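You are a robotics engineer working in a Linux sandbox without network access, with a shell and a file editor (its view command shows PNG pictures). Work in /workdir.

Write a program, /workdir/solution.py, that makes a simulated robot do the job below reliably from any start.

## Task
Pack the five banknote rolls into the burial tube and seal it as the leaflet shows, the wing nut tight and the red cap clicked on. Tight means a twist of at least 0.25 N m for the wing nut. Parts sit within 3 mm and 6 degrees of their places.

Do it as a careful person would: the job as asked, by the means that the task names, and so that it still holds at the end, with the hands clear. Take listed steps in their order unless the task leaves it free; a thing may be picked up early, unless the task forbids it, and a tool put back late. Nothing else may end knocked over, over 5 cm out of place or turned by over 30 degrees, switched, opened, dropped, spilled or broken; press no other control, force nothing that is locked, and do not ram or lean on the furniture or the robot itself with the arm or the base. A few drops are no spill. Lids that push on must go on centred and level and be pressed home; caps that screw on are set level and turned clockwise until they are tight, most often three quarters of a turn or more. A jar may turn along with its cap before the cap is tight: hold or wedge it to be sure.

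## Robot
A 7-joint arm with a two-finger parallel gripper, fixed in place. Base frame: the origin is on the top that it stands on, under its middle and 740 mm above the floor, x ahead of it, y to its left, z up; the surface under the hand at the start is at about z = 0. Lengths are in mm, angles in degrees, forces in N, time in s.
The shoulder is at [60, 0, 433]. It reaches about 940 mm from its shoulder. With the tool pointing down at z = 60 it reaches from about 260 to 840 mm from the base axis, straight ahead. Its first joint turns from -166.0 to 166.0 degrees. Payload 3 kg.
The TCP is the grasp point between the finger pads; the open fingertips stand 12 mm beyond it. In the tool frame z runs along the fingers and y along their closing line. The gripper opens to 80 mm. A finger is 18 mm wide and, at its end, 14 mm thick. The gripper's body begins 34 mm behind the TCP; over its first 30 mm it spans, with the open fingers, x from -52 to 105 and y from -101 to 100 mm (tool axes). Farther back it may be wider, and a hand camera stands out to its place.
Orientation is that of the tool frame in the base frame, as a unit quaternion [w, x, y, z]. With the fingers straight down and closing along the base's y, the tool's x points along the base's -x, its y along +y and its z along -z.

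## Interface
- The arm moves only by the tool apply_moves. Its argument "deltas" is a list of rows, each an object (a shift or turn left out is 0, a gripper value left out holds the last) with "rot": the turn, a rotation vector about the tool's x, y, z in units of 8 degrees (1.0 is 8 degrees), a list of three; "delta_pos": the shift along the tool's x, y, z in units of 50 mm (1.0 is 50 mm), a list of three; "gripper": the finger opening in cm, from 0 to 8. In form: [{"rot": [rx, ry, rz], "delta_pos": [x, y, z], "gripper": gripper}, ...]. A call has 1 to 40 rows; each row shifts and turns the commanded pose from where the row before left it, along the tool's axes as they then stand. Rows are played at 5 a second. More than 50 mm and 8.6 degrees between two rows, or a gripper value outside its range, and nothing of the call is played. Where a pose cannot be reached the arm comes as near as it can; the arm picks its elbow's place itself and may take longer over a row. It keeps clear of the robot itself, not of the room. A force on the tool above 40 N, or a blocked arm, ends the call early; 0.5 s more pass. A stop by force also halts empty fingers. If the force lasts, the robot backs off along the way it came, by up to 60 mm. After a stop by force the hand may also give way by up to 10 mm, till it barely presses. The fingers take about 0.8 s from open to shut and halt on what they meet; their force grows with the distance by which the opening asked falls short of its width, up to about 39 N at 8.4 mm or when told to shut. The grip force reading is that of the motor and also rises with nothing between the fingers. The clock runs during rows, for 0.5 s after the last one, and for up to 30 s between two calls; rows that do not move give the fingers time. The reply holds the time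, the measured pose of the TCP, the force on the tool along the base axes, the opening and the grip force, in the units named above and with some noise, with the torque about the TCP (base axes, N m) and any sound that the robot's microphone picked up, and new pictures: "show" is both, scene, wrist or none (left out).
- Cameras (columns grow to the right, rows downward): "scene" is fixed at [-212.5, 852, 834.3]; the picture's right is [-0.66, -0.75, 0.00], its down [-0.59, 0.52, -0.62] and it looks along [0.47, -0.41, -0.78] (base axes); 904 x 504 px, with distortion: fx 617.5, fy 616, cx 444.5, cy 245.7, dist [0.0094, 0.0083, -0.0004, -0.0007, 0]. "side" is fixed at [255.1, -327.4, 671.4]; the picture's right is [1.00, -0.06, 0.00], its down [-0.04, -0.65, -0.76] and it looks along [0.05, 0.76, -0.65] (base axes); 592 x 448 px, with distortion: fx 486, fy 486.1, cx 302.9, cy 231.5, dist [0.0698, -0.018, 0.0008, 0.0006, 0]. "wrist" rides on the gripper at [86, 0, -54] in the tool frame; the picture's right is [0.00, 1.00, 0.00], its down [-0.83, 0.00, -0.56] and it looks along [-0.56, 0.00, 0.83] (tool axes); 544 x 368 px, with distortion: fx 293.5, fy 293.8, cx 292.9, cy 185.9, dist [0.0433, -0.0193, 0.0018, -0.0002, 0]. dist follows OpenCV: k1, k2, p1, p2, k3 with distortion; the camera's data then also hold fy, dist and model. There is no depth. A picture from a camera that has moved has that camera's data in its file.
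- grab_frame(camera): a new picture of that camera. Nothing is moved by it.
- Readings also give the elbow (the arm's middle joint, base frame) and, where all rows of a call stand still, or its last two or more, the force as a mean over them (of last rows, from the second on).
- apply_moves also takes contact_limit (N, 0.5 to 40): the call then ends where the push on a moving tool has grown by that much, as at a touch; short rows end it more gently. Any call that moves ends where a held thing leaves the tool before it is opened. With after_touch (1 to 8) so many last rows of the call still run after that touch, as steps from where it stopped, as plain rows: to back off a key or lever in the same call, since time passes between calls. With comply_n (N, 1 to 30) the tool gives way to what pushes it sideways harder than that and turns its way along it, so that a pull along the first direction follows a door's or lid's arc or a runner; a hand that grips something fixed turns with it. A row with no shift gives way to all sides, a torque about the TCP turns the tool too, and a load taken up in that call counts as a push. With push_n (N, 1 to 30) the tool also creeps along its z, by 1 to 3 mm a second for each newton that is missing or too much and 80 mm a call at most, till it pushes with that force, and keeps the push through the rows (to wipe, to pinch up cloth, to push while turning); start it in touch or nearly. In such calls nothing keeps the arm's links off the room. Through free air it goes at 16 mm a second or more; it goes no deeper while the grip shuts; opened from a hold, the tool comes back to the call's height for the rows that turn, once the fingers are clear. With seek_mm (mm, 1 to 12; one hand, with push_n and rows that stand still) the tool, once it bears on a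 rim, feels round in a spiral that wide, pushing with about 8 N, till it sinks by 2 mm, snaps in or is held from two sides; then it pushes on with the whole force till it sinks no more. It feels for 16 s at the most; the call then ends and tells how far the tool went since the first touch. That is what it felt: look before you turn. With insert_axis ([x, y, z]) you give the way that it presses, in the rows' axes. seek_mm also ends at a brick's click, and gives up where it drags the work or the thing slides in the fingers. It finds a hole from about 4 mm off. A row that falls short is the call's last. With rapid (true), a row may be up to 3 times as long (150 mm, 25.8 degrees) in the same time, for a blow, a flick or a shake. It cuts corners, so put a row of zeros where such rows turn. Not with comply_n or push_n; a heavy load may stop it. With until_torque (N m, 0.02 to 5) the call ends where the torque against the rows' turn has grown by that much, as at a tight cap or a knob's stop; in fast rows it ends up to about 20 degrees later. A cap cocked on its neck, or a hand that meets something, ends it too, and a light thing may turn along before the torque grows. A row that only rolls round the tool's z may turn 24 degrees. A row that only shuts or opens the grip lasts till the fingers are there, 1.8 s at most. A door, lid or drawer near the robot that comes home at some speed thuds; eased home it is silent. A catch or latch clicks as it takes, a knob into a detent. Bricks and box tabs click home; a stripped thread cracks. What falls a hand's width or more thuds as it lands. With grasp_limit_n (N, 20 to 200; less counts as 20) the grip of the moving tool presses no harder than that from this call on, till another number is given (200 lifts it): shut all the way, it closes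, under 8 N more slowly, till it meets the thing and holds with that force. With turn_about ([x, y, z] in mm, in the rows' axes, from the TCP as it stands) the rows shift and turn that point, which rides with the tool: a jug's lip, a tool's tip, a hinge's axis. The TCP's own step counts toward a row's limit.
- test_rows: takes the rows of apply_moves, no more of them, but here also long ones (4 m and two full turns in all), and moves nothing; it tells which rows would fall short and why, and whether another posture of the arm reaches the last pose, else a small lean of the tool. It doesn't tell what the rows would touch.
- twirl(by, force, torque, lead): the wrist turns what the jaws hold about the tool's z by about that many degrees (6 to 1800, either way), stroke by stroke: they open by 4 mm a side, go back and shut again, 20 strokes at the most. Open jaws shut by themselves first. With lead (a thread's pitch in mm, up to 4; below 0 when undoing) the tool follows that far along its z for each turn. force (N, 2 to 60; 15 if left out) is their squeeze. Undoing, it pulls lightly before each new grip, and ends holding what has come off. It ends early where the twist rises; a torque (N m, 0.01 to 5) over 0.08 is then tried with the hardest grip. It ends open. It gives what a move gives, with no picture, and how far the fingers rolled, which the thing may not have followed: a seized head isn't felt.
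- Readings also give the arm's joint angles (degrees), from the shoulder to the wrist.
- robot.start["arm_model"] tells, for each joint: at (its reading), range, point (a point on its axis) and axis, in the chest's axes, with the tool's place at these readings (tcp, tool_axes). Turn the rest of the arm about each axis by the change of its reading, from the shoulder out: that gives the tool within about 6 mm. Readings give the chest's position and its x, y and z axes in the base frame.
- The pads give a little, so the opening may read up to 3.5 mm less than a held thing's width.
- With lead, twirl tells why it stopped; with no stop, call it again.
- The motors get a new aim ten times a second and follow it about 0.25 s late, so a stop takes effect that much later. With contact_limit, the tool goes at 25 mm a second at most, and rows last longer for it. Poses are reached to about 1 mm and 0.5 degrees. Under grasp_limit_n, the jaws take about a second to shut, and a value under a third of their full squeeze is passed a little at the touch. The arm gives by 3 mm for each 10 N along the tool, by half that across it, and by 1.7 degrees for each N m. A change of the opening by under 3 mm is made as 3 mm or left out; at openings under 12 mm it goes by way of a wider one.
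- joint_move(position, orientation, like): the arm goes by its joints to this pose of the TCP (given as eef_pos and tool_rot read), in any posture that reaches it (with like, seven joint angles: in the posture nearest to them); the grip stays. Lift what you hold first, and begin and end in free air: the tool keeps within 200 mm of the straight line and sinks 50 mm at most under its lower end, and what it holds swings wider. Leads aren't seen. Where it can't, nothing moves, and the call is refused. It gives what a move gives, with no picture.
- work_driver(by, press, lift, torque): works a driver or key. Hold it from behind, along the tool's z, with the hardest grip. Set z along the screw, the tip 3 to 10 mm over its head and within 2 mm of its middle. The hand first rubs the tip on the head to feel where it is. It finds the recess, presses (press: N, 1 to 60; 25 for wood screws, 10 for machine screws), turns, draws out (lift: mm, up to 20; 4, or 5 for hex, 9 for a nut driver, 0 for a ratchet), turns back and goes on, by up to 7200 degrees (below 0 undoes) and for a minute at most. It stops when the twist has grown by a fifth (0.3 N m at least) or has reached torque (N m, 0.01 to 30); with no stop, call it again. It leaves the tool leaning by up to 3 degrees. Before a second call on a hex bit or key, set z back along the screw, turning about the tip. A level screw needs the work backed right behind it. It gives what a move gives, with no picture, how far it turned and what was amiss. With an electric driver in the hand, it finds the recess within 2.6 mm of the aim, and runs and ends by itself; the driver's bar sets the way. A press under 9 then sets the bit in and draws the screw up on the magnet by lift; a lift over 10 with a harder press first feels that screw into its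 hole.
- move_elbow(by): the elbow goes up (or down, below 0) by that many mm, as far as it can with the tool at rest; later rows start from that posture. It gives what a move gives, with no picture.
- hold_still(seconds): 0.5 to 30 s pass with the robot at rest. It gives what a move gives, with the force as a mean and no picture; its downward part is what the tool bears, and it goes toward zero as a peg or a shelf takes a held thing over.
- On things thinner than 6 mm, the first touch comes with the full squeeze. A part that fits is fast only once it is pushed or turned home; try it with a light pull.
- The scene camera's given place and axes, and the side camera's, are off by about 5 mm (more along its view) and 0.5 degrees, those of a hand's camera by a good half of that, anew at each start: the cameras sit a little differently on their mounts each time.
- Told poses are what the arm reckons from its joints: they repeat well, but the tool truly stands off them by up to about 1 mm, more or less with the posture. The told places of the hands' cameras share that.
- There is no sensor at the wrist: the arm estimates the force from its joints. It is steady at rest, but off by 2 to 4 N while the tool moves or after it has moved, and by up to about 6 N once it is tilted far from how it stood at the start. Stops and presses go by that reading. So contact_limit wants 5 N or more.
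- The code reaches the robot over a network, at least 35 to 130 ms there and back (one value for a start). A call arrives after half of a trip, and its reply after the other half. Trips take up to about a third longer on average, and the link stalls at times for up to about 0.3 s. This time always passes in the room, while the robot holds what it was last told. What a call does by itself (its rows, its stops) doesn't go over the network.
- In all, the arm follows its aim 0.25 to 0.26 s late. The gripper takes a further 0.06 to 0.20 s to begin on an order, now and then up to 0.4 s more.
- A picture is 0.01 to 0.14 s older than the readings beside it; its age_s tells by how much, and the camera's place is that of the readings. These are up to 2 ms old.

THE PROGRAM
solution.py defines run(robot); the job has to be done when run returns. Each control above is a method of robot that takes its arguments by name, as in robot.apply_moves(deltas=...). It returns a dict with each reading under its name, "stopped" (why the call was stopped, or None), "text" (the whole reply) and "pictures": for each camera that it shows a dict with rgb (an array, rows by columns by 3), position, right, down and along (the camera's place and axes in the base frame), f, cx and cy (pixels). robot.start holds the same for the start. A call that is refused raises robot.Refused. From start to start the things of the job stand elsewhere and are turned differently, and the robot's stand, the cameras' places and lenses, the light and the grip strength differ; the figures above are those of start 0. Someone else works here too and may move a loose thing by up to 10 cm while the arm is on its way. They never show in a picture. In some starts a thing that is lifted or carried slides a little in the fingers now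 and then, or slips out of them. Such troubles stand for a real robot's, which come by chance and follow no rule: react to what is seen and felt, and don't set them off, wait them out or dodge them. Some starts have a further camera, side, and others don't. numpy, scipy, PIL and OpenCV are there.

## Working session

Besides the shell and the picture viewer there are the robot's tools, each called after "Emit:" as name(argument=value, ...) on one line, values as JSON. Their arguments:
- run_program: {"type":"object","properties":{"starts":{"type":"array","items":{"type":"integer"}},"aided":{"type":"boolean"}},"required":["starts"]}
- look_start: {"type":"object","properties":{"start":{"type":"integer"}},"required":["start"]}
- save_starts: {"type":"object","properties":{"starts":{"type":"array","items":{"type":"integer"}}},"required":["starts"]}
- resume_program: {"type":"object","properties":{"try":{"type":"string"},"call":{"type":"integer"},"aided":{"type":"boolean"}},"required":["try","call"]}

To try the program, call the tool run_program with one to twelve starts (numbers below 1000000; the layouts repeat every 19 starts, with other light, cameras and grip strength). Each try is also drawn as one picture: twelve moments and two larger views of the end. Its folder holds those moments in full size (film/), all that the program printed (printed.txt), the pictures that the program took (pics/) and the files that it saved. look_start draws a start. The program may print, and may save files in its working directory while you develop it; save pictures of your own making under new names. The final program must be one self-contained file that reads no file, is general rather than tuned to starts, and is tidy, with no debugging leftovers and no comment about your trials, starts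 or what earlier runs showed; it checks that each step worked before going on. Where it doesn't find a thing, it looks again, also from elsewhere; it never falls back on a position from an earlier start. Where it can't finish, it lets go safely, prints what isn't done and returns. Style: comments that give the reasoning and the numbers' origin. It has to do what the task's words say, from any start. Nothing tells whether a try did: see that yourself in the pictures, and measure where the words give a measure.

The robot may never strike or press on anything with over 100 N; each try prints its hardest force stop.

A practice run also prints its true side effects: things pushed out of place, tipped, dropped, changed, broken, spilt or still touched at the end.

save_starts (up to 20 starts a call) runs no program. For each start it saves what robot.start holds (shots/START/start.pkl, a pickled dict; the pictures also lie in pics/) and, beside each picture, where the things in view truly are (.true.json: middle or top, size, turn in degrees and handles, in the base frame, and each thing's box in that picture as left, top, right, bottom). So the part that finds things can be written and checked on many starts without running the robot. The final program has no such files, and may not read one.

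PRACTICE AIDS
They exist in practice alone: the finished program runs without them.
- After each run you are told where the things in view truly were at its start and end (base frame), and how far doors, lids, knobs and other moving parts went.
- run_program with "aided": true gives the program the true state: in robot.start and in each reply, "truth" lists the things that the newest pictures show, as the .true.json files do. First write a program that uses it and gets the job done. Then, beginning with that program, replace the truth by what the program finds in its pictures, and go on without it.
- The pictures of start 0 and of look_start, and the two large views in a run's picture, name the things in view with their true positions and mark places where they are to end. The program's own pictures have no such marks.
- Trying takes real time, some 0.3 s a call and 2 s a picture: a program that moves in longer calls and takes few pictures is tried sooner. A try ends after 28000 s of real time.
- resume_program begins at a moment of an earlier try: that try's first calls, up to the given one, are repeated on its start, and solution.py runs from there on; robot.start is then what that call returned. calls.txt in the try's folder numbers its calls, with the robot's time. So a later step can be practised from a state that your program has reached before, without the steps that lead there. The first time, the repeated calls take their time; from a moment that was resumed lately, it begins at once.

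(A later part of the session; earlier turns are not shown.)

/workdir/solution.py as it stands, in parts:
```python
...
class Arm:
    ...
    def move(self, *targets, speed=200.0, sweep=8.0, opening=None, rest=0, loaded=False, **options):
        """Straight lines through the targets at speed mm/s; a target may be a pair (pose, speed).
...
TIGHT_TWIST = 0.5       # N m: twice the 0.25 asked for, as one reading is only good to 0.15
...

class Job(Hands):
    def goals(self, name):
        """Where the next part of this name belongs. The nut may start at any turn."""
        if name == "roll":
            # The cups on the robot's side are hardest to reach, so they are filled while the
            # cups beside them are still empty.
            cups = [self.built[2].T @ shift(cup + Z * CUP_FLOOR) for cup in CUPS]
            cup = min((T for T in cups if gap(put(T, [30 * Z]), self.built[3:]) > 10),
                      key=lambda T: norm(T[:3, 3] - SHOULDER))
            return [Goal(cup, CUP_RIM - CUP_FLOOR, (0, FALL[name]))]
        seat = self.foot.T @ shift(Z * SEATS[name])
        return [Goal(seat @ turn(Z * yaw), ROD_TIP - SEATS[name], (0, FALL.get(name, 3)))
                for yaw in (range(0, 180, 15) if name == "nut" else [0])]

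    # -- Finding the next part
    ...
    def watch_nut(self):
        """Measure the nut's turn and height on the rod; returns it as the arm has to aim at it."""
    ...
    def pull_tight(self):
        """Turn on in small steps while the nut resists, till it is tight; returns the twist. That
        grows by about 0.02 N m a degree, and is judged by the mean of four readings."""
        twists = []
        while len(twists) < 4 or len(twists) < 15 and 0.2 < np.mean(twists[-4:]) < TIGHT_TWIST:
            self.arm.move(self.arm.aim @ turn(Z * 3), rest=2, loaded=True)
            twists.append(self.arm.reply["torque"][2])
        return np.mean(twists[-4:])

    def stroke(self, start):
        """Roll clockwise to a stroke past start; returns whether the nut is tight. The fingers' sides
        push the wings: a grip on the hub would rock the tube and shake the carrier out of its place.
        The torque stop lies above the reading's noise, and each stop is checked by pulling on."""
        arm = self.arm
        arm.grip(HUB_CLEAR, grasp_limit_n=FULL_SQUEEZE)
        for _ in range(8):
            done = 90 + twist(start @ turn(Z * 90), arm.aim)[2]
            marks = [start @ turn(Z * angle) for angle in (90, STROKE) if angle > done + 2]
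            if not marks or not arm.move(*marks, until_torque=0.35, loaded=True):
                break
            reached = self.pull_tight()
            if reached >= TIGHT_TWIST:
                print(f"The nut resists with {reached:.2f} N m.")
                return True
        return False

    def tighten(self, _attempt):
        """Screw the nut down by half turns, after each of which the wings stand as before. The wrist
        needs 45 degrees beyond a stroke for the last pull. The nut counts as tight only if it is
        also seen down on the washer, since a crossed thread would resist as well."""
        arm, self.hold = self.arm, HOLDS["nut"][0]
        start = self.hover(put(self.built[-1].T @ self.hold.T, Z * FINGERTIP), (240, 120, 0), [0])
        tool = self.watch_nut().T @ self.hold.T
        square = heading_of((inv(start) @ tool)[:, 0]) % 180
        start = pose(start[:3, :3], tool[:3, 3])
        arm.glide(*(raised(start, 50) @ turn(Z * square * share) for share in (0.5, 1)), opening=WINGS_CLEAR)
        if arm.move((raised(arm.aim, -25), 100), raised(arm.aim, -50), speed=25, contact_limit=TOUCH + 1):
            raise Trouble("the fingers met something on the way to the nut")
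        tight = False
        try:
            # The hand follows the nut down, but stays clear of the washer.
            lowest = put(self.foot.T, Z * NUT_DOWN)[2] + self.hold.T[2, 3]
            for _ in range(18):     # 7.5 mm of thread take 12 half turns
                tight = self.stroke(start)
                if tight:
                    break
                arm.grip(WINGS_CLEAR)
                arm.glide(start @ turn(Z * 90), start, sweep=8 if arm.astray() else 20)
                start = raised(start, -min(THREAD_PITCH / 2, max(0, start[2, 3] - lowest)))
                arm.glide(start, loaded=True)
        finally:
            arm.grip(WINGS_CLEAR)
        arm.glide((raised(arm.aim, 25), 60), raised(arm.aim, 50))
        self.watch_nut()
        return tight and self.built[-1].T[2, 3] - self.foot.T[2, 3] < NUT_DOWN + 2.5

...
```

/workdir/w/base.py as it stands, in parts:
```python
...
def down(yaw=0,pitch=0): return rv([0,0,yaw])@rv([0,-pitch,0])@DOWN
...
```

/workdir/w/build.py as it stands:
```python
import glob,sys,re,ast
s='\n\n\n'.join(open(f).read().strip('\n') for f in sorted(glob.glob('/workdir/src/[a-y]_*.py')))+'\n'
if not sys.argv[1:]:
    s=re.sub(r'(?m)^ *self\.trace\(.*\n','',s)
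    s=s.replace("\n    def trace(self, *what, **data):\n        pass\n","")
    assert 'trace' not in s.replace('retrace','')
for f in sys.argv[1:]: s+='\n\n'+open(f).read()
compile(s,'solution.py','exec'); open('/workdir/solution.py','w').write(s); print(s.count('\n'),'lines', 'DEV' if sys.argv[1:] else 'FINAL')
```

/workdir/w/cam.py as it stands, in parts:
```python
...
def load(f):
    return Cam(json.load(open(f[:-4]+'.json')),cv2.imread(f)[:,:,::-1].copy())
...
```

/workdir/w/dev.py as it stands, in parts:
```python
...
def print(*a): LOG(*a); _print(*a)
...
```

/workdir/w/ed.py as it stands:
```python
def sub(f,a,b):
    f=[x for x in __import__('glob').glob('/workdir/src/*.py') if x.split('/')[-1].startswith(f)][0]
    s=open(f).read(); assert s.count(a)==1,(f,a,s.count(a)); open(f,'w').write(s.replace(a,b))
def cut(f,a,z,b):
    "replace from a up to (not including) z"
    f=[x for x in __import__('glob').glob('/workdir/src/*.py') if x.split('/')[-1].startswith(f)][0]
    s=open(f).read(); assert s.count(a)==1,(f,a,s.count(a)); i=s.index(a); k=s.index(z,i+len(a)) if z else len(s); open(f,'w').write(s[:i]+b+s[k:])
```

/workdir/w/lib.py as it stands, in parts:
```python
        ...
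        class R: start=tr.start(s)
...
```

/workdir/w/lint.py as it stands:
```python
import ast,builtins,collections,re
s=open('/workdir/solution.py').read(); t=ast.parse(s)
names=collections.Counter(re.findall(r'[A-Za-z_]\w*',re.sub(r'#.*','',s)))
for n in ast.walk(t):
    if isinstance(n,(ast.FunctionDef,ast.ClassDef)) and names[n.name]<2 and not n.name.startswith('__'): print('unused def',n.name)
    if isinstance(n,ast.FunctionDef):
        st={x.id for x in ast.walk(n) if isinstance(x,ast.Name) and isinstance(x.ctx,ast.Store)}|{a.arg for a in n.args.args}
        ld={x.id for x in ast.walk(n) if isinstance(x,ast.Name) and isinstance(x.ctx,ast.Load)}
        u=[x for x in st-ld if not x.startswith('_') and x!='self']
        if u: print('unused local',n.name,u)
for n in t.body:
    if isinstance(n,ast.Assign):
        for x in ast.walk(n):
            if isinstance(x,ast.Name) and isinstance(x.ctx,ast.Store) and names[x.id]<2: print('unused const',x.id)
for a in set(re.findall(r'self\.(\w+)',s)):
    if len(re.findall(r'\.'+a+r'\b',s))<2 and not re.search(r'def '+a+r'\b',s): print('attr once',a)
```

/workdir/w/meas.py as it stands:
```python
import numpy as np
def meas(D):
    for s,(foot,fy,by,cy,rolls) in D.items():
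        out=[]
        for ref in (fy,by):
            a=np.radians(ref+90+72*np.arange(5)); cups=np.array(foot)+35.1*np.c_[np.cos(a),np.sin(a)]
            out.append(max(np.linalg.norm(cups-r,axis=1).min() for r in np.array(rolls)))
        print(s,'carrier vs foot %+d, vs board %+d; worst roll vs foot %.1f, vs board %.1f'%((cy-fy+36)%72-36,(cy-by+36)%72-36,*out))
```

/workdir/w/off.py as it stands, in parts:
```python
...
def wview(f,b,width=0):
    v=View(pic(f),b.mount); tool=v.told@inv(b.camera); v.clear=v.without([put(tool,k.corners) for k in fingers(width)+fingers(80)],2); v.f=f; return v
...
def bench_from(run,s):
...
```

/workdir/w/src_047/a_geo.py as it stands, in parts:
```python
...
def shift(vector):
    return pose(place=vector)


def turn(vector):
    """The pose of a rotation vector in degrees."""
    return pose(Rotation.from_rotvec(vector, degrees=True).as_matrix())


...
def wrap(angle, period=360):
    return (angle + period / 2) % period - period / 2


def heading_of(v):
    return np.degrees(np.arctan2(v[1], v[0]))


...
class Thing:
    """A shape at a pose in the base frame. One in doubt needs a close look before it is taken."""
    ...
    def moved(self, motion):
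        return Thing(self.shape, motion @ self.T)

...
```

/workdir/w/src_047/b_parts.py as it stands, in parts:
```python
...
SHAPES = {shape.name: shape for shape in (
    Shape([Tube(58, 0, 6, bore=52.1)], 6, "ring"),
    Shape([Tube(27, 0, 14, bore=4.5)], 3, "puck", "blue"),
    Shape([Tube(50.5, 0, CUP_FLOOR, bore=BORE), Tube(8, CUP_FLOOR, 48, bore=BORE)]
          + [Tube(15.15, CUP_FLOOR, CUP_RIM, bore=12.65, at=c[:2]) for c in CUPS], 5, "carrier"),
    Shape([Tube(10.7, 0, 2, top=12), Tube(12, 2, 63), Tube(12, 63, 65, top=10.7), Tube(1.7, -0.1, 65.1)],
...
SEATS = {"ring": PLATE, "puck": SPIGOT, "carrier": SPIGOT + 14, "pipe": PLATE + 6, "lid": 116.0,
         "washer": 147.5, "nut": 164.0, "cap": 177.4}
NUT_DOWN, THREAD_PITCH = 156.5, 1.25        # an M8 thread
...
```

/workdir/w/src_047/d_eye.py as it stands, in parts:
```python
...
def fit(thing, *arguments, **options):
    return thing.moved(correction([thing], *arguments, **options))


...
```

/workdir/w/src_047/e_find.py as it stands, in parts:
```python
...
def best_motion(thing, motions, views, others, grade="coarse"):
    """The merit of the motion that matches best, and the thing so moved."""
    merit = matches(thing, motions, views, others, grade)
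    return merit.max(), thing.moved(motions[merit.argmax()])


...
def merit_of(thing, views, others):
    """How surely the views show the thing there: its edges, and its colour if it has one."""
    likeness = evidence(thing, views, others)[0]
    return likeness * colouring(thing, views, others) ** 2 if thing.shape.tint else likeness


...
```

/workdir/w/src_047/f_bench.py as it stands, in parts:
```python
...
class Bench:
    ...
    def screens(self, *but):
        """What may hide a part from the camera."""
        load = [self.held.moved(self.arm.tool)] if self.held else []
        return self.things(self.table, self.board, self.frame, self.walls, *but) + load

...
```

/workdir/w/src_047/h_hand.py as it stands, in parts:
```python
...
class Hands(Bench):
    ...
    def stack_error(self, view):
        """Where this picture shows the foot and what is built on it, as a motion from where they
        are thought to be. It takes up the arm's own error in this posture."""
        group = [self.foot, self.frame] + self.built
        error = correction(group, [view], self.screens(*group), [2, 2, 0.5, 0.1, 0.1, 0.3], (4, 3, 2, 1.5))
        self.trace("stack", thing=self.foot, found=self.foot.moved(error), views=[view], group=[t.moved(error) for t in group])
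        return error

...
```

View /workdir/w/m.png

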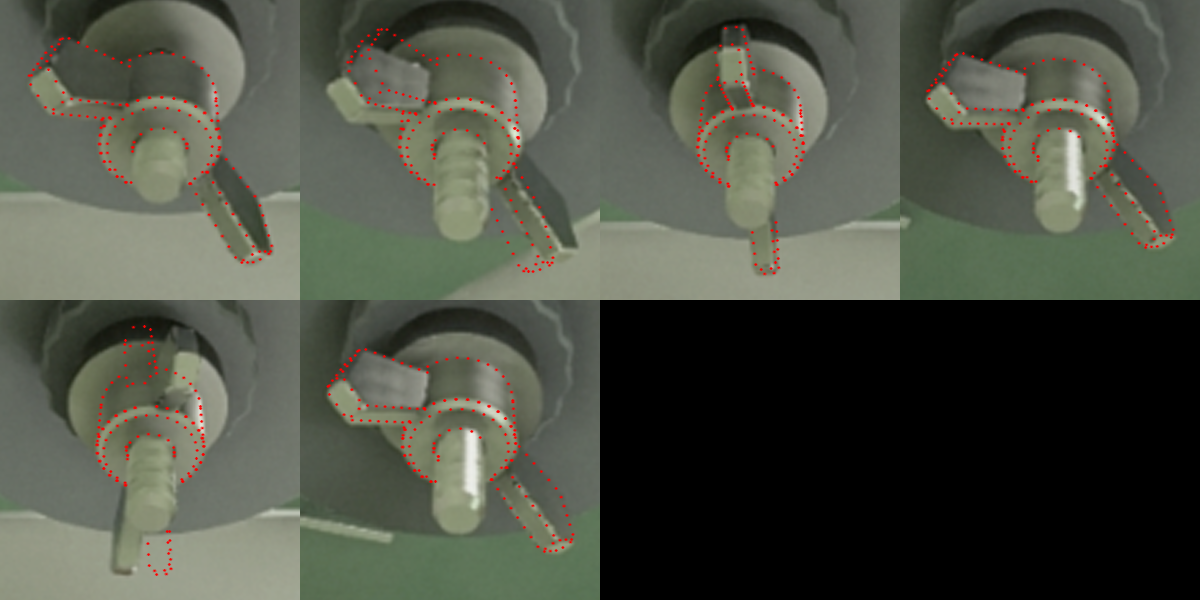

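View /workdir/w/m2.png

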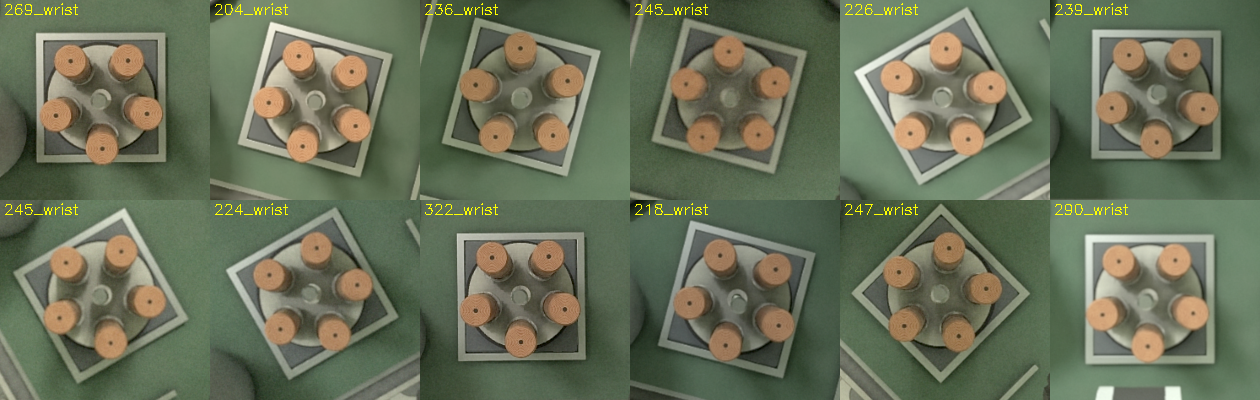

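```bash
cd /workdir/w; cat > t69.py <<'E'
from off import *
import multiprocessing as mp
def old(down,view,others):
    steps = np.array([shift(Z * height) for height in range(9)])
    starts = (Thing(down.shape, down.T @ turn(Z * yaw)) for yaw in range(0, 180, 4))
    _, found = max((best_motion(s, steps, [view], others, "fine") for s in starts), key=lambda f: f[0])
    return fit(found, [view], others, [0.4, 0.4, 1, 0, 0, 3], (2, 1.5))
def new(down,view,others):
    steps = np.array([shift(s) for s in itertools.product((-.7,0,.7),(-.7,0,.7),range(9))])
    starts = (Thing(down.shape, down.T @ turn(Z * yaw)) for yaw in range(0, 180, 4))
    _, found = max((best_motion(s, steps, [view], others, "fine") for s in starts), key=lambda f: f[0])
    return fit(found, [view], others, [0.4, 0.4, 1, 0, 0, 3], (2, 1.5))
def new2(down,view,others):
    steps = np.array([shift(view.T[:3,0]*a+Z*h) for a in np.arange(-1.5,1.6,.5) for h in range(9)])
    starts = (Thing(down.shape, down.T @ turn(Z * yaw)) for yaw in range(0, 180, 2))
    _, found = max((best_motion(s, steps, [view], others, "fine") for s in starts), key=lambda f: f[0])
    return fit(found, [view], others, [0.4, 0.4, 1, 0, 0, 3], (2, 1.5))
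C=pickle.load(open('nutpics.pkl','rb'))
def job(s):
    b=bench_from(47,s); rng=np.random.default_rng(s); R=[]
    b.built=[Thing(SHAPES[k],b.foot.T@shift(Z*SEATS[k])) for k in ('ring','puck','carrier','pipe','lid','washer')]
    for f in [f for k,f in C if k==s]:
        v=wview(f,b,80); e=b.stack_error(v); D=Thing(SHAPES['nut'],e@b.foot.T@shift(Z*NUT_DOWN)); o=b.screens()
        ref=new2(D,v,o)
        if merit_of(ref,[v],o)<.2: continue
        for k in range(3):
            d=D.moved(shift(rng.normal(size=3)*[.5,.5,0]*(k>0))); row=[]
            for m in (old,new,new2):
                t=m(d,v,o); h=t.T[2,3]-D.T[2,3]; row.append((abs(wrap(heading_of(t.T[:,0])-heading_of(ref.T[:,0]),180)),merit_of(t,[v],o),h if ref.T[2,3]-D.T[2,3]<4 else np.nan))
            R.append(row)
    return R
with mp.Pool() as p: R=np.array(sum(p.map(job,range(138,150),1),[]))
for k in range(3): print(len(R),'bad yaw',(R[:,k,0]>4).sum(),'merit',np.percentile(R[:,k,1],[0,5,50]),'h',np.nanpercentile(R[:,k,2],[0,5,50,95,100]))
E
OMP_NUM_THREADS=1 OPENBLAS_NUM_THREADS=1 python3 t69.py
```

```text
90 bad yaw 5 merit [0.15 0.28 0.35] h [-0.47 -0.29  0.61  1.57  1.89]
90 bad yaw 1 merit [0.27 0.32 0.37] h [-0.2   0.27  1.27  2.14  2.55]
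90 bad yaw 1 merit [0.17 0.32 0.36] h [-0.39 -0.24  0.72  1.63  2.07]
```

```bash
cd /workdir/w; sed -i 's/for a in np.arange(-1.5,1.6,.5) for h in range(9)/for a in np.arange(-1.5,1.6,.5) for h in range(-2,11)/; s/range(0, 180, 2)/range(0, 180, 3)/' t69.py; OMP_NUM_THREADS=1 OPENBLAS_NUM_THREADS=1 python3 t69.py; python3 - <<'E'
from meas import meas
meas({138:((246,-246),-136,-135,-135,[(278,-230),(231,-276),(272,-270),(241,-212),(211,-241)]),
139:((348,50),-91,-90,-91,[(384,50),(319,30),(359,84),(358,17),(321,71)]),
140:((348,400),-91,-90,-91,[(319,421),(358,366),(319,380),(382,399),(359,432)]),
141:((348,300),-91,-90,-92,[(382,299),(360,334),(321,322),(357,267),(318,281)]),
142:((348,0),-91,-90,-89,[(359,33),(358,-33),(382,1)]),
143:((317,-175),-136,-135,-135,[(342,-201),(312,-141),(301,-206),(349,-160)]),
144:((348,0),-91,-90,-92,[(320,22),(358,-34),(319,-20),(383,-1),(360,34)]),
145:((348,0),-91,-90,-91,[(319,-20),(382,-1),(359,33),(319,20)]),
146:((348,-200),-91,-90,-90,[(319,-178),(319,-220),(358,-233),(358,-167),(382,-200)]),
147:((348,50),-91,-90,-90,[(382,50),(359,17),(320,30),(320,71),(358,83)]),
148:((348,300),-91,-90,-92,[(361,332),(358,267),(319,281),(384,298),(321,321)]),
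149:((348,-50),-91,-90,-90,[(320,-71),(359,-17),(359,-83),(383,-51),(320,-30)])})
E
grep -h -B3 "pulled.*0.73, 0.79\|pulled.*0.46, 0.67\|pulled.*0.48, 0.72, 0.72" ../runs/0[12]*/log.txt | cut -c1-220; sed -n 368,392p ../runs/047_start139/calls.txt | awk '{printf "%s:%s ",$1,$2}'; cat strokes.py | head -30
```

```text
90 bad yaw 8 merit [0.15 0.28 0.35] h [-0.47 -0.29  0.61  1.57  1.89]
90 bad yaw 4 merit [0.27 0.32 0.37] h [-0.2   0.27  1.27  2.14  2.55]
90 bad yaw 2 merit [0.29 0.32 0.36] h [-1.02 -0.56  0.7   1.63  2.06]
138 carrier vs foot +1, vs board +0; worst roll vs foot 2.0, vs board 1.6
139 carrier vs foot +0, vs board -1; worst roll vs foot 1.1, vs board 1.4
140 carrier vs foot +0, vs board -1; worst roll vs foot 1.3, vs board 1.5
141 carrier vs foot -1, vs board -2; worst roll vs foot 1.7, vs board 2.3
142 carrier vs foot +2, vs board +1; worst roll vs foot 1.9, vs board 1.5
143 carrier vs foot +1, vs board +0; worst roll vs foot 1.0, vs board 1.2
144 carrier vs foot -1, vs board -2; worst roll vs foot 1.0, vs board 1.4
145 carrier vs foot +0, vs board -1; worst roll vs foot 1.5, vs board 1.5
146 carrier vs foot +1, vs board +0; worst roll vs foot 1.4, vs board 1.5
147 carrier vs foot +1, vs board +0; worst roll vs foot 1.4, vs board 1.1
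148 carrier vs foot -1, vs board -2; worst roll vs foot 2.0, vs board 2.6
149 carrier vs foot +1, vs board +0; worst roll vs foot 1.1, vs board 1.0
#295 561s stack None d[0.4 0.6 0.8] r[-0.1  0.1 -0. ] 
#295 561s nut nut d[-0.2 -0.3  8.2] r[ 0.1  0.1 63.4] merit=0.29
   #359 STOP apply_moves: stopped in row 18: the torque grew by the amount asked; the commanded pose is now the measured one
#363 735s pulled p[348.2   0.3 179.4] w18.8 g21.5 F[-1.5 -1.1  2.9] twists=[0.73, 0.79, 1.05, 1.08]
--
   #307 STOP apply_moves: stopped in row 5: the torque grew by the amount asked; the commanded pose is now the measured one
#312 660s pulled p[348.   49.9 181.1] w18.2 g20.9 F[ 1.  -0.8  0.4] twists=[0.31, 0.31, 0.13, 0.09, 0.13]
   #328 STOP apply_moves: stopped in row 12: the torque grew by the amount asked; the commanded pose is now the measured one
#332 704s pulled p[348.   49.9 178.5] w18.8 g21.0 F[-0.4 -2.8 -0.2] twists=[0.46, 0.67, 0.8, 0.82]
--
   #378 STOP apply_moves: stopped in row 12: the torque grew by the amount asked; the commanded pose is now the measured one
#396 840s pulled p[347.7 400.1 178.6] w18.3 g35.2 F[ 0.9  0.2 -0.8] twists=[0.32, 0.26, 0.26, 0.34, 0.25, 0.28, 0.21, 0.28, 0.27, 0.33, 0.32, 0.32, 0.36, 0.29, 0.38, 0.32, 0.39, 0.52]
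   #397 STOP apply_moves: stopped in row 3: the torque grew by the amount asked; the commanded pose is now the measured one
#401 846s pulled p[347.7 400.2 178.5] w18.3 g35.2 F[ 0.3  1.6 -0.9] twists=[0.48, 0.72, 0.72, 0.83]
368:778.6 369:780.0 370:782.6 371:784.0 372:785.5 373:786.7 374:787.9 375:792.9 376:793.7 377:797.3 378:798.4 379:801.1 380:803.7 381:805.2 382:806.8 383:809.1 import glob,sys
for pat in sys.argv[1:]:
  for f in sorted(glob.glob(f'/workdir/runs/{pat}*/calls.txt')):
    L=[l.split() for l in open(f)]; t=[0]+[float(l[1]) for l in L]; d=[b-a for a,b in zip(t,t[1:])]
    S=[k for k in range(2,len(d)-5) if d[k]>5.1 and L[k][3][0]=='a' and 2.3<d[k+2]<5.8 and d[k+3]<1.1 and all(L[k+j][3][0]=='a' for j in range(-2,5))and d[k-1]<1.9 and d[k-1]>1.0]
    print(f.split('/')[-2],' '.join(f'{d[k]:.1f}/{d[k+1]:.1f}' for k in S[-13:]))
```

```bash
cd /workdir/w; cat > e19.py <<'E'
from ed import *
sub('i_','''        steps = np.array([shift(Z * height) for height in range(9)])
        starts = (Thing(nut.shape, down.T @ turn(Z * yaw)) for yaw in range(0, 180, 4))
''','''        # All heights on the thread, and a little across the picture, as the wings are only 3.6 mm thick.
        steps = np.array([shift(Z * height + view.T[:3, 0] * across)
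                          for height in range(-2, 11) for across in np.arange(-1.5, 1.6, 0.5)])
        starts = (Thing(nut.shape, down.T @ turn(Z * yaw)) for yaw in range(0, 180, 3))
''')
sub('i_','''        grows by about 0.02 N m a degree, and is judged by the mean of four readings."""
''','''        grows by about 0.02 N m a degree, and is judged by the mean of four readings. To spare the
        thread, the hand stands still after a reading that is well above the mark."""
''')
sub('i_','''            self.arm.move(self.arm.aim @ turn(Z * 3), rest=2, loaded=True)
''','''            step = 0 if twists and twists[-1] > TIGHT_TWIST + 0.2 else 3
            self.arm.move(self.arm.aim @ turn(Z * step), rest=2, loaded=True)
''')
sub('i_','''    def tighten(self, _attempt):
        """Screw the nut down by half turns, after each of which the wings stand as before. The wrist
        needs 45 degrees beyond a stroke for the last pull. The nut counts as tight only if it is
        also seen down on the washer, since a crossed thread would resist as well."""
''','''    def nut_is_tight(self):
        """The nut has to resist and also be seen down on the washer, since a crossed thread resists too."""
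        return self.resisted and self.built[-1].T[2, 3] - self.foot.T[2, 3] < NUT_DOWN + 3

    def tighten(self, _attempt):
        """Screw the nut down by half turns, after each of which the wings stand as before. The wrist
        needs 45 degrees beyond a stroke for the last pull."""
''')
sub('i_','''        tool = self.watch_nut().T @ self.hold.T
''','''        tool = self.watch_nut().T @ self.hold.T
        if self.nut_is_tight():
            return True
''')
sub('i_','''        tight = False
        try:''','''        try:''')
sub('i_','''                tight = self.stroke(start)
                if tight:''','''                self.resisted = self.stroke(start)
                if self.resisted:''')
sub('i_','''        return tight and self.built[-1].T[2, 3] - self.foot.T[2, 3] < NUT_DOWN + 2.5''','''        return self.nut_is_tight()''')
sub('i_','''returns whether the nut is tight. The fingers' sides''','''returns whether the nut resists. The fingers' sides''')
sub('i_','''class Job(Hands):
''','''class Job(Hands):
    def __init__(self, robot):
        super().__init__(robot)
        self.shunned = []           # the holds that led to trouble in the present step
        self.resisted = False       # whether the nut has borne the tight twist

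''')
E
python3 e19.py; cd ..; python3 w/build.py; python3 w/lint.py; awk 'length>120' solution.py | wc -l; grep -nE "^class " solution.py; sed -n '/def persist/,/def steps/p' solution.py
```

```text
2355 lines FINAL
unused local limbs ['eye', 'pitch']
0
30:class Trouble(Exception):
128:class Tube:
176:class Block:
220:class Shape:
254:class Thing:
593:class Arm:
685:class View:
1031:class Region:
1237:class Bench:
1489:class Hold:
1533:class Goal:
1541:class Berth:
1661:class Choice:
1711:class Hands(Bench):
1894:class Job(Hands):
    def persist(self, name, work):
        """Try a step till it has worked. After trouble, what was known of the part is in doubt."""
        self.shunned = []
        for attempt in range(7):
            try:
                if work(attempt):
                    return
                print(f"The {name} is not yet as it should be.")
            except self.mishaps as trouble:
                print(f"Trouble with the {name}: {trouble}.")
                self.shunned.append(self.hold)
                self.back_off()
                for thing in self.loose:
                    thing.doubt |= thing.name == name
        raise Trouble(f"seven attempts with the {name} failed")

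    def steps(self):
```

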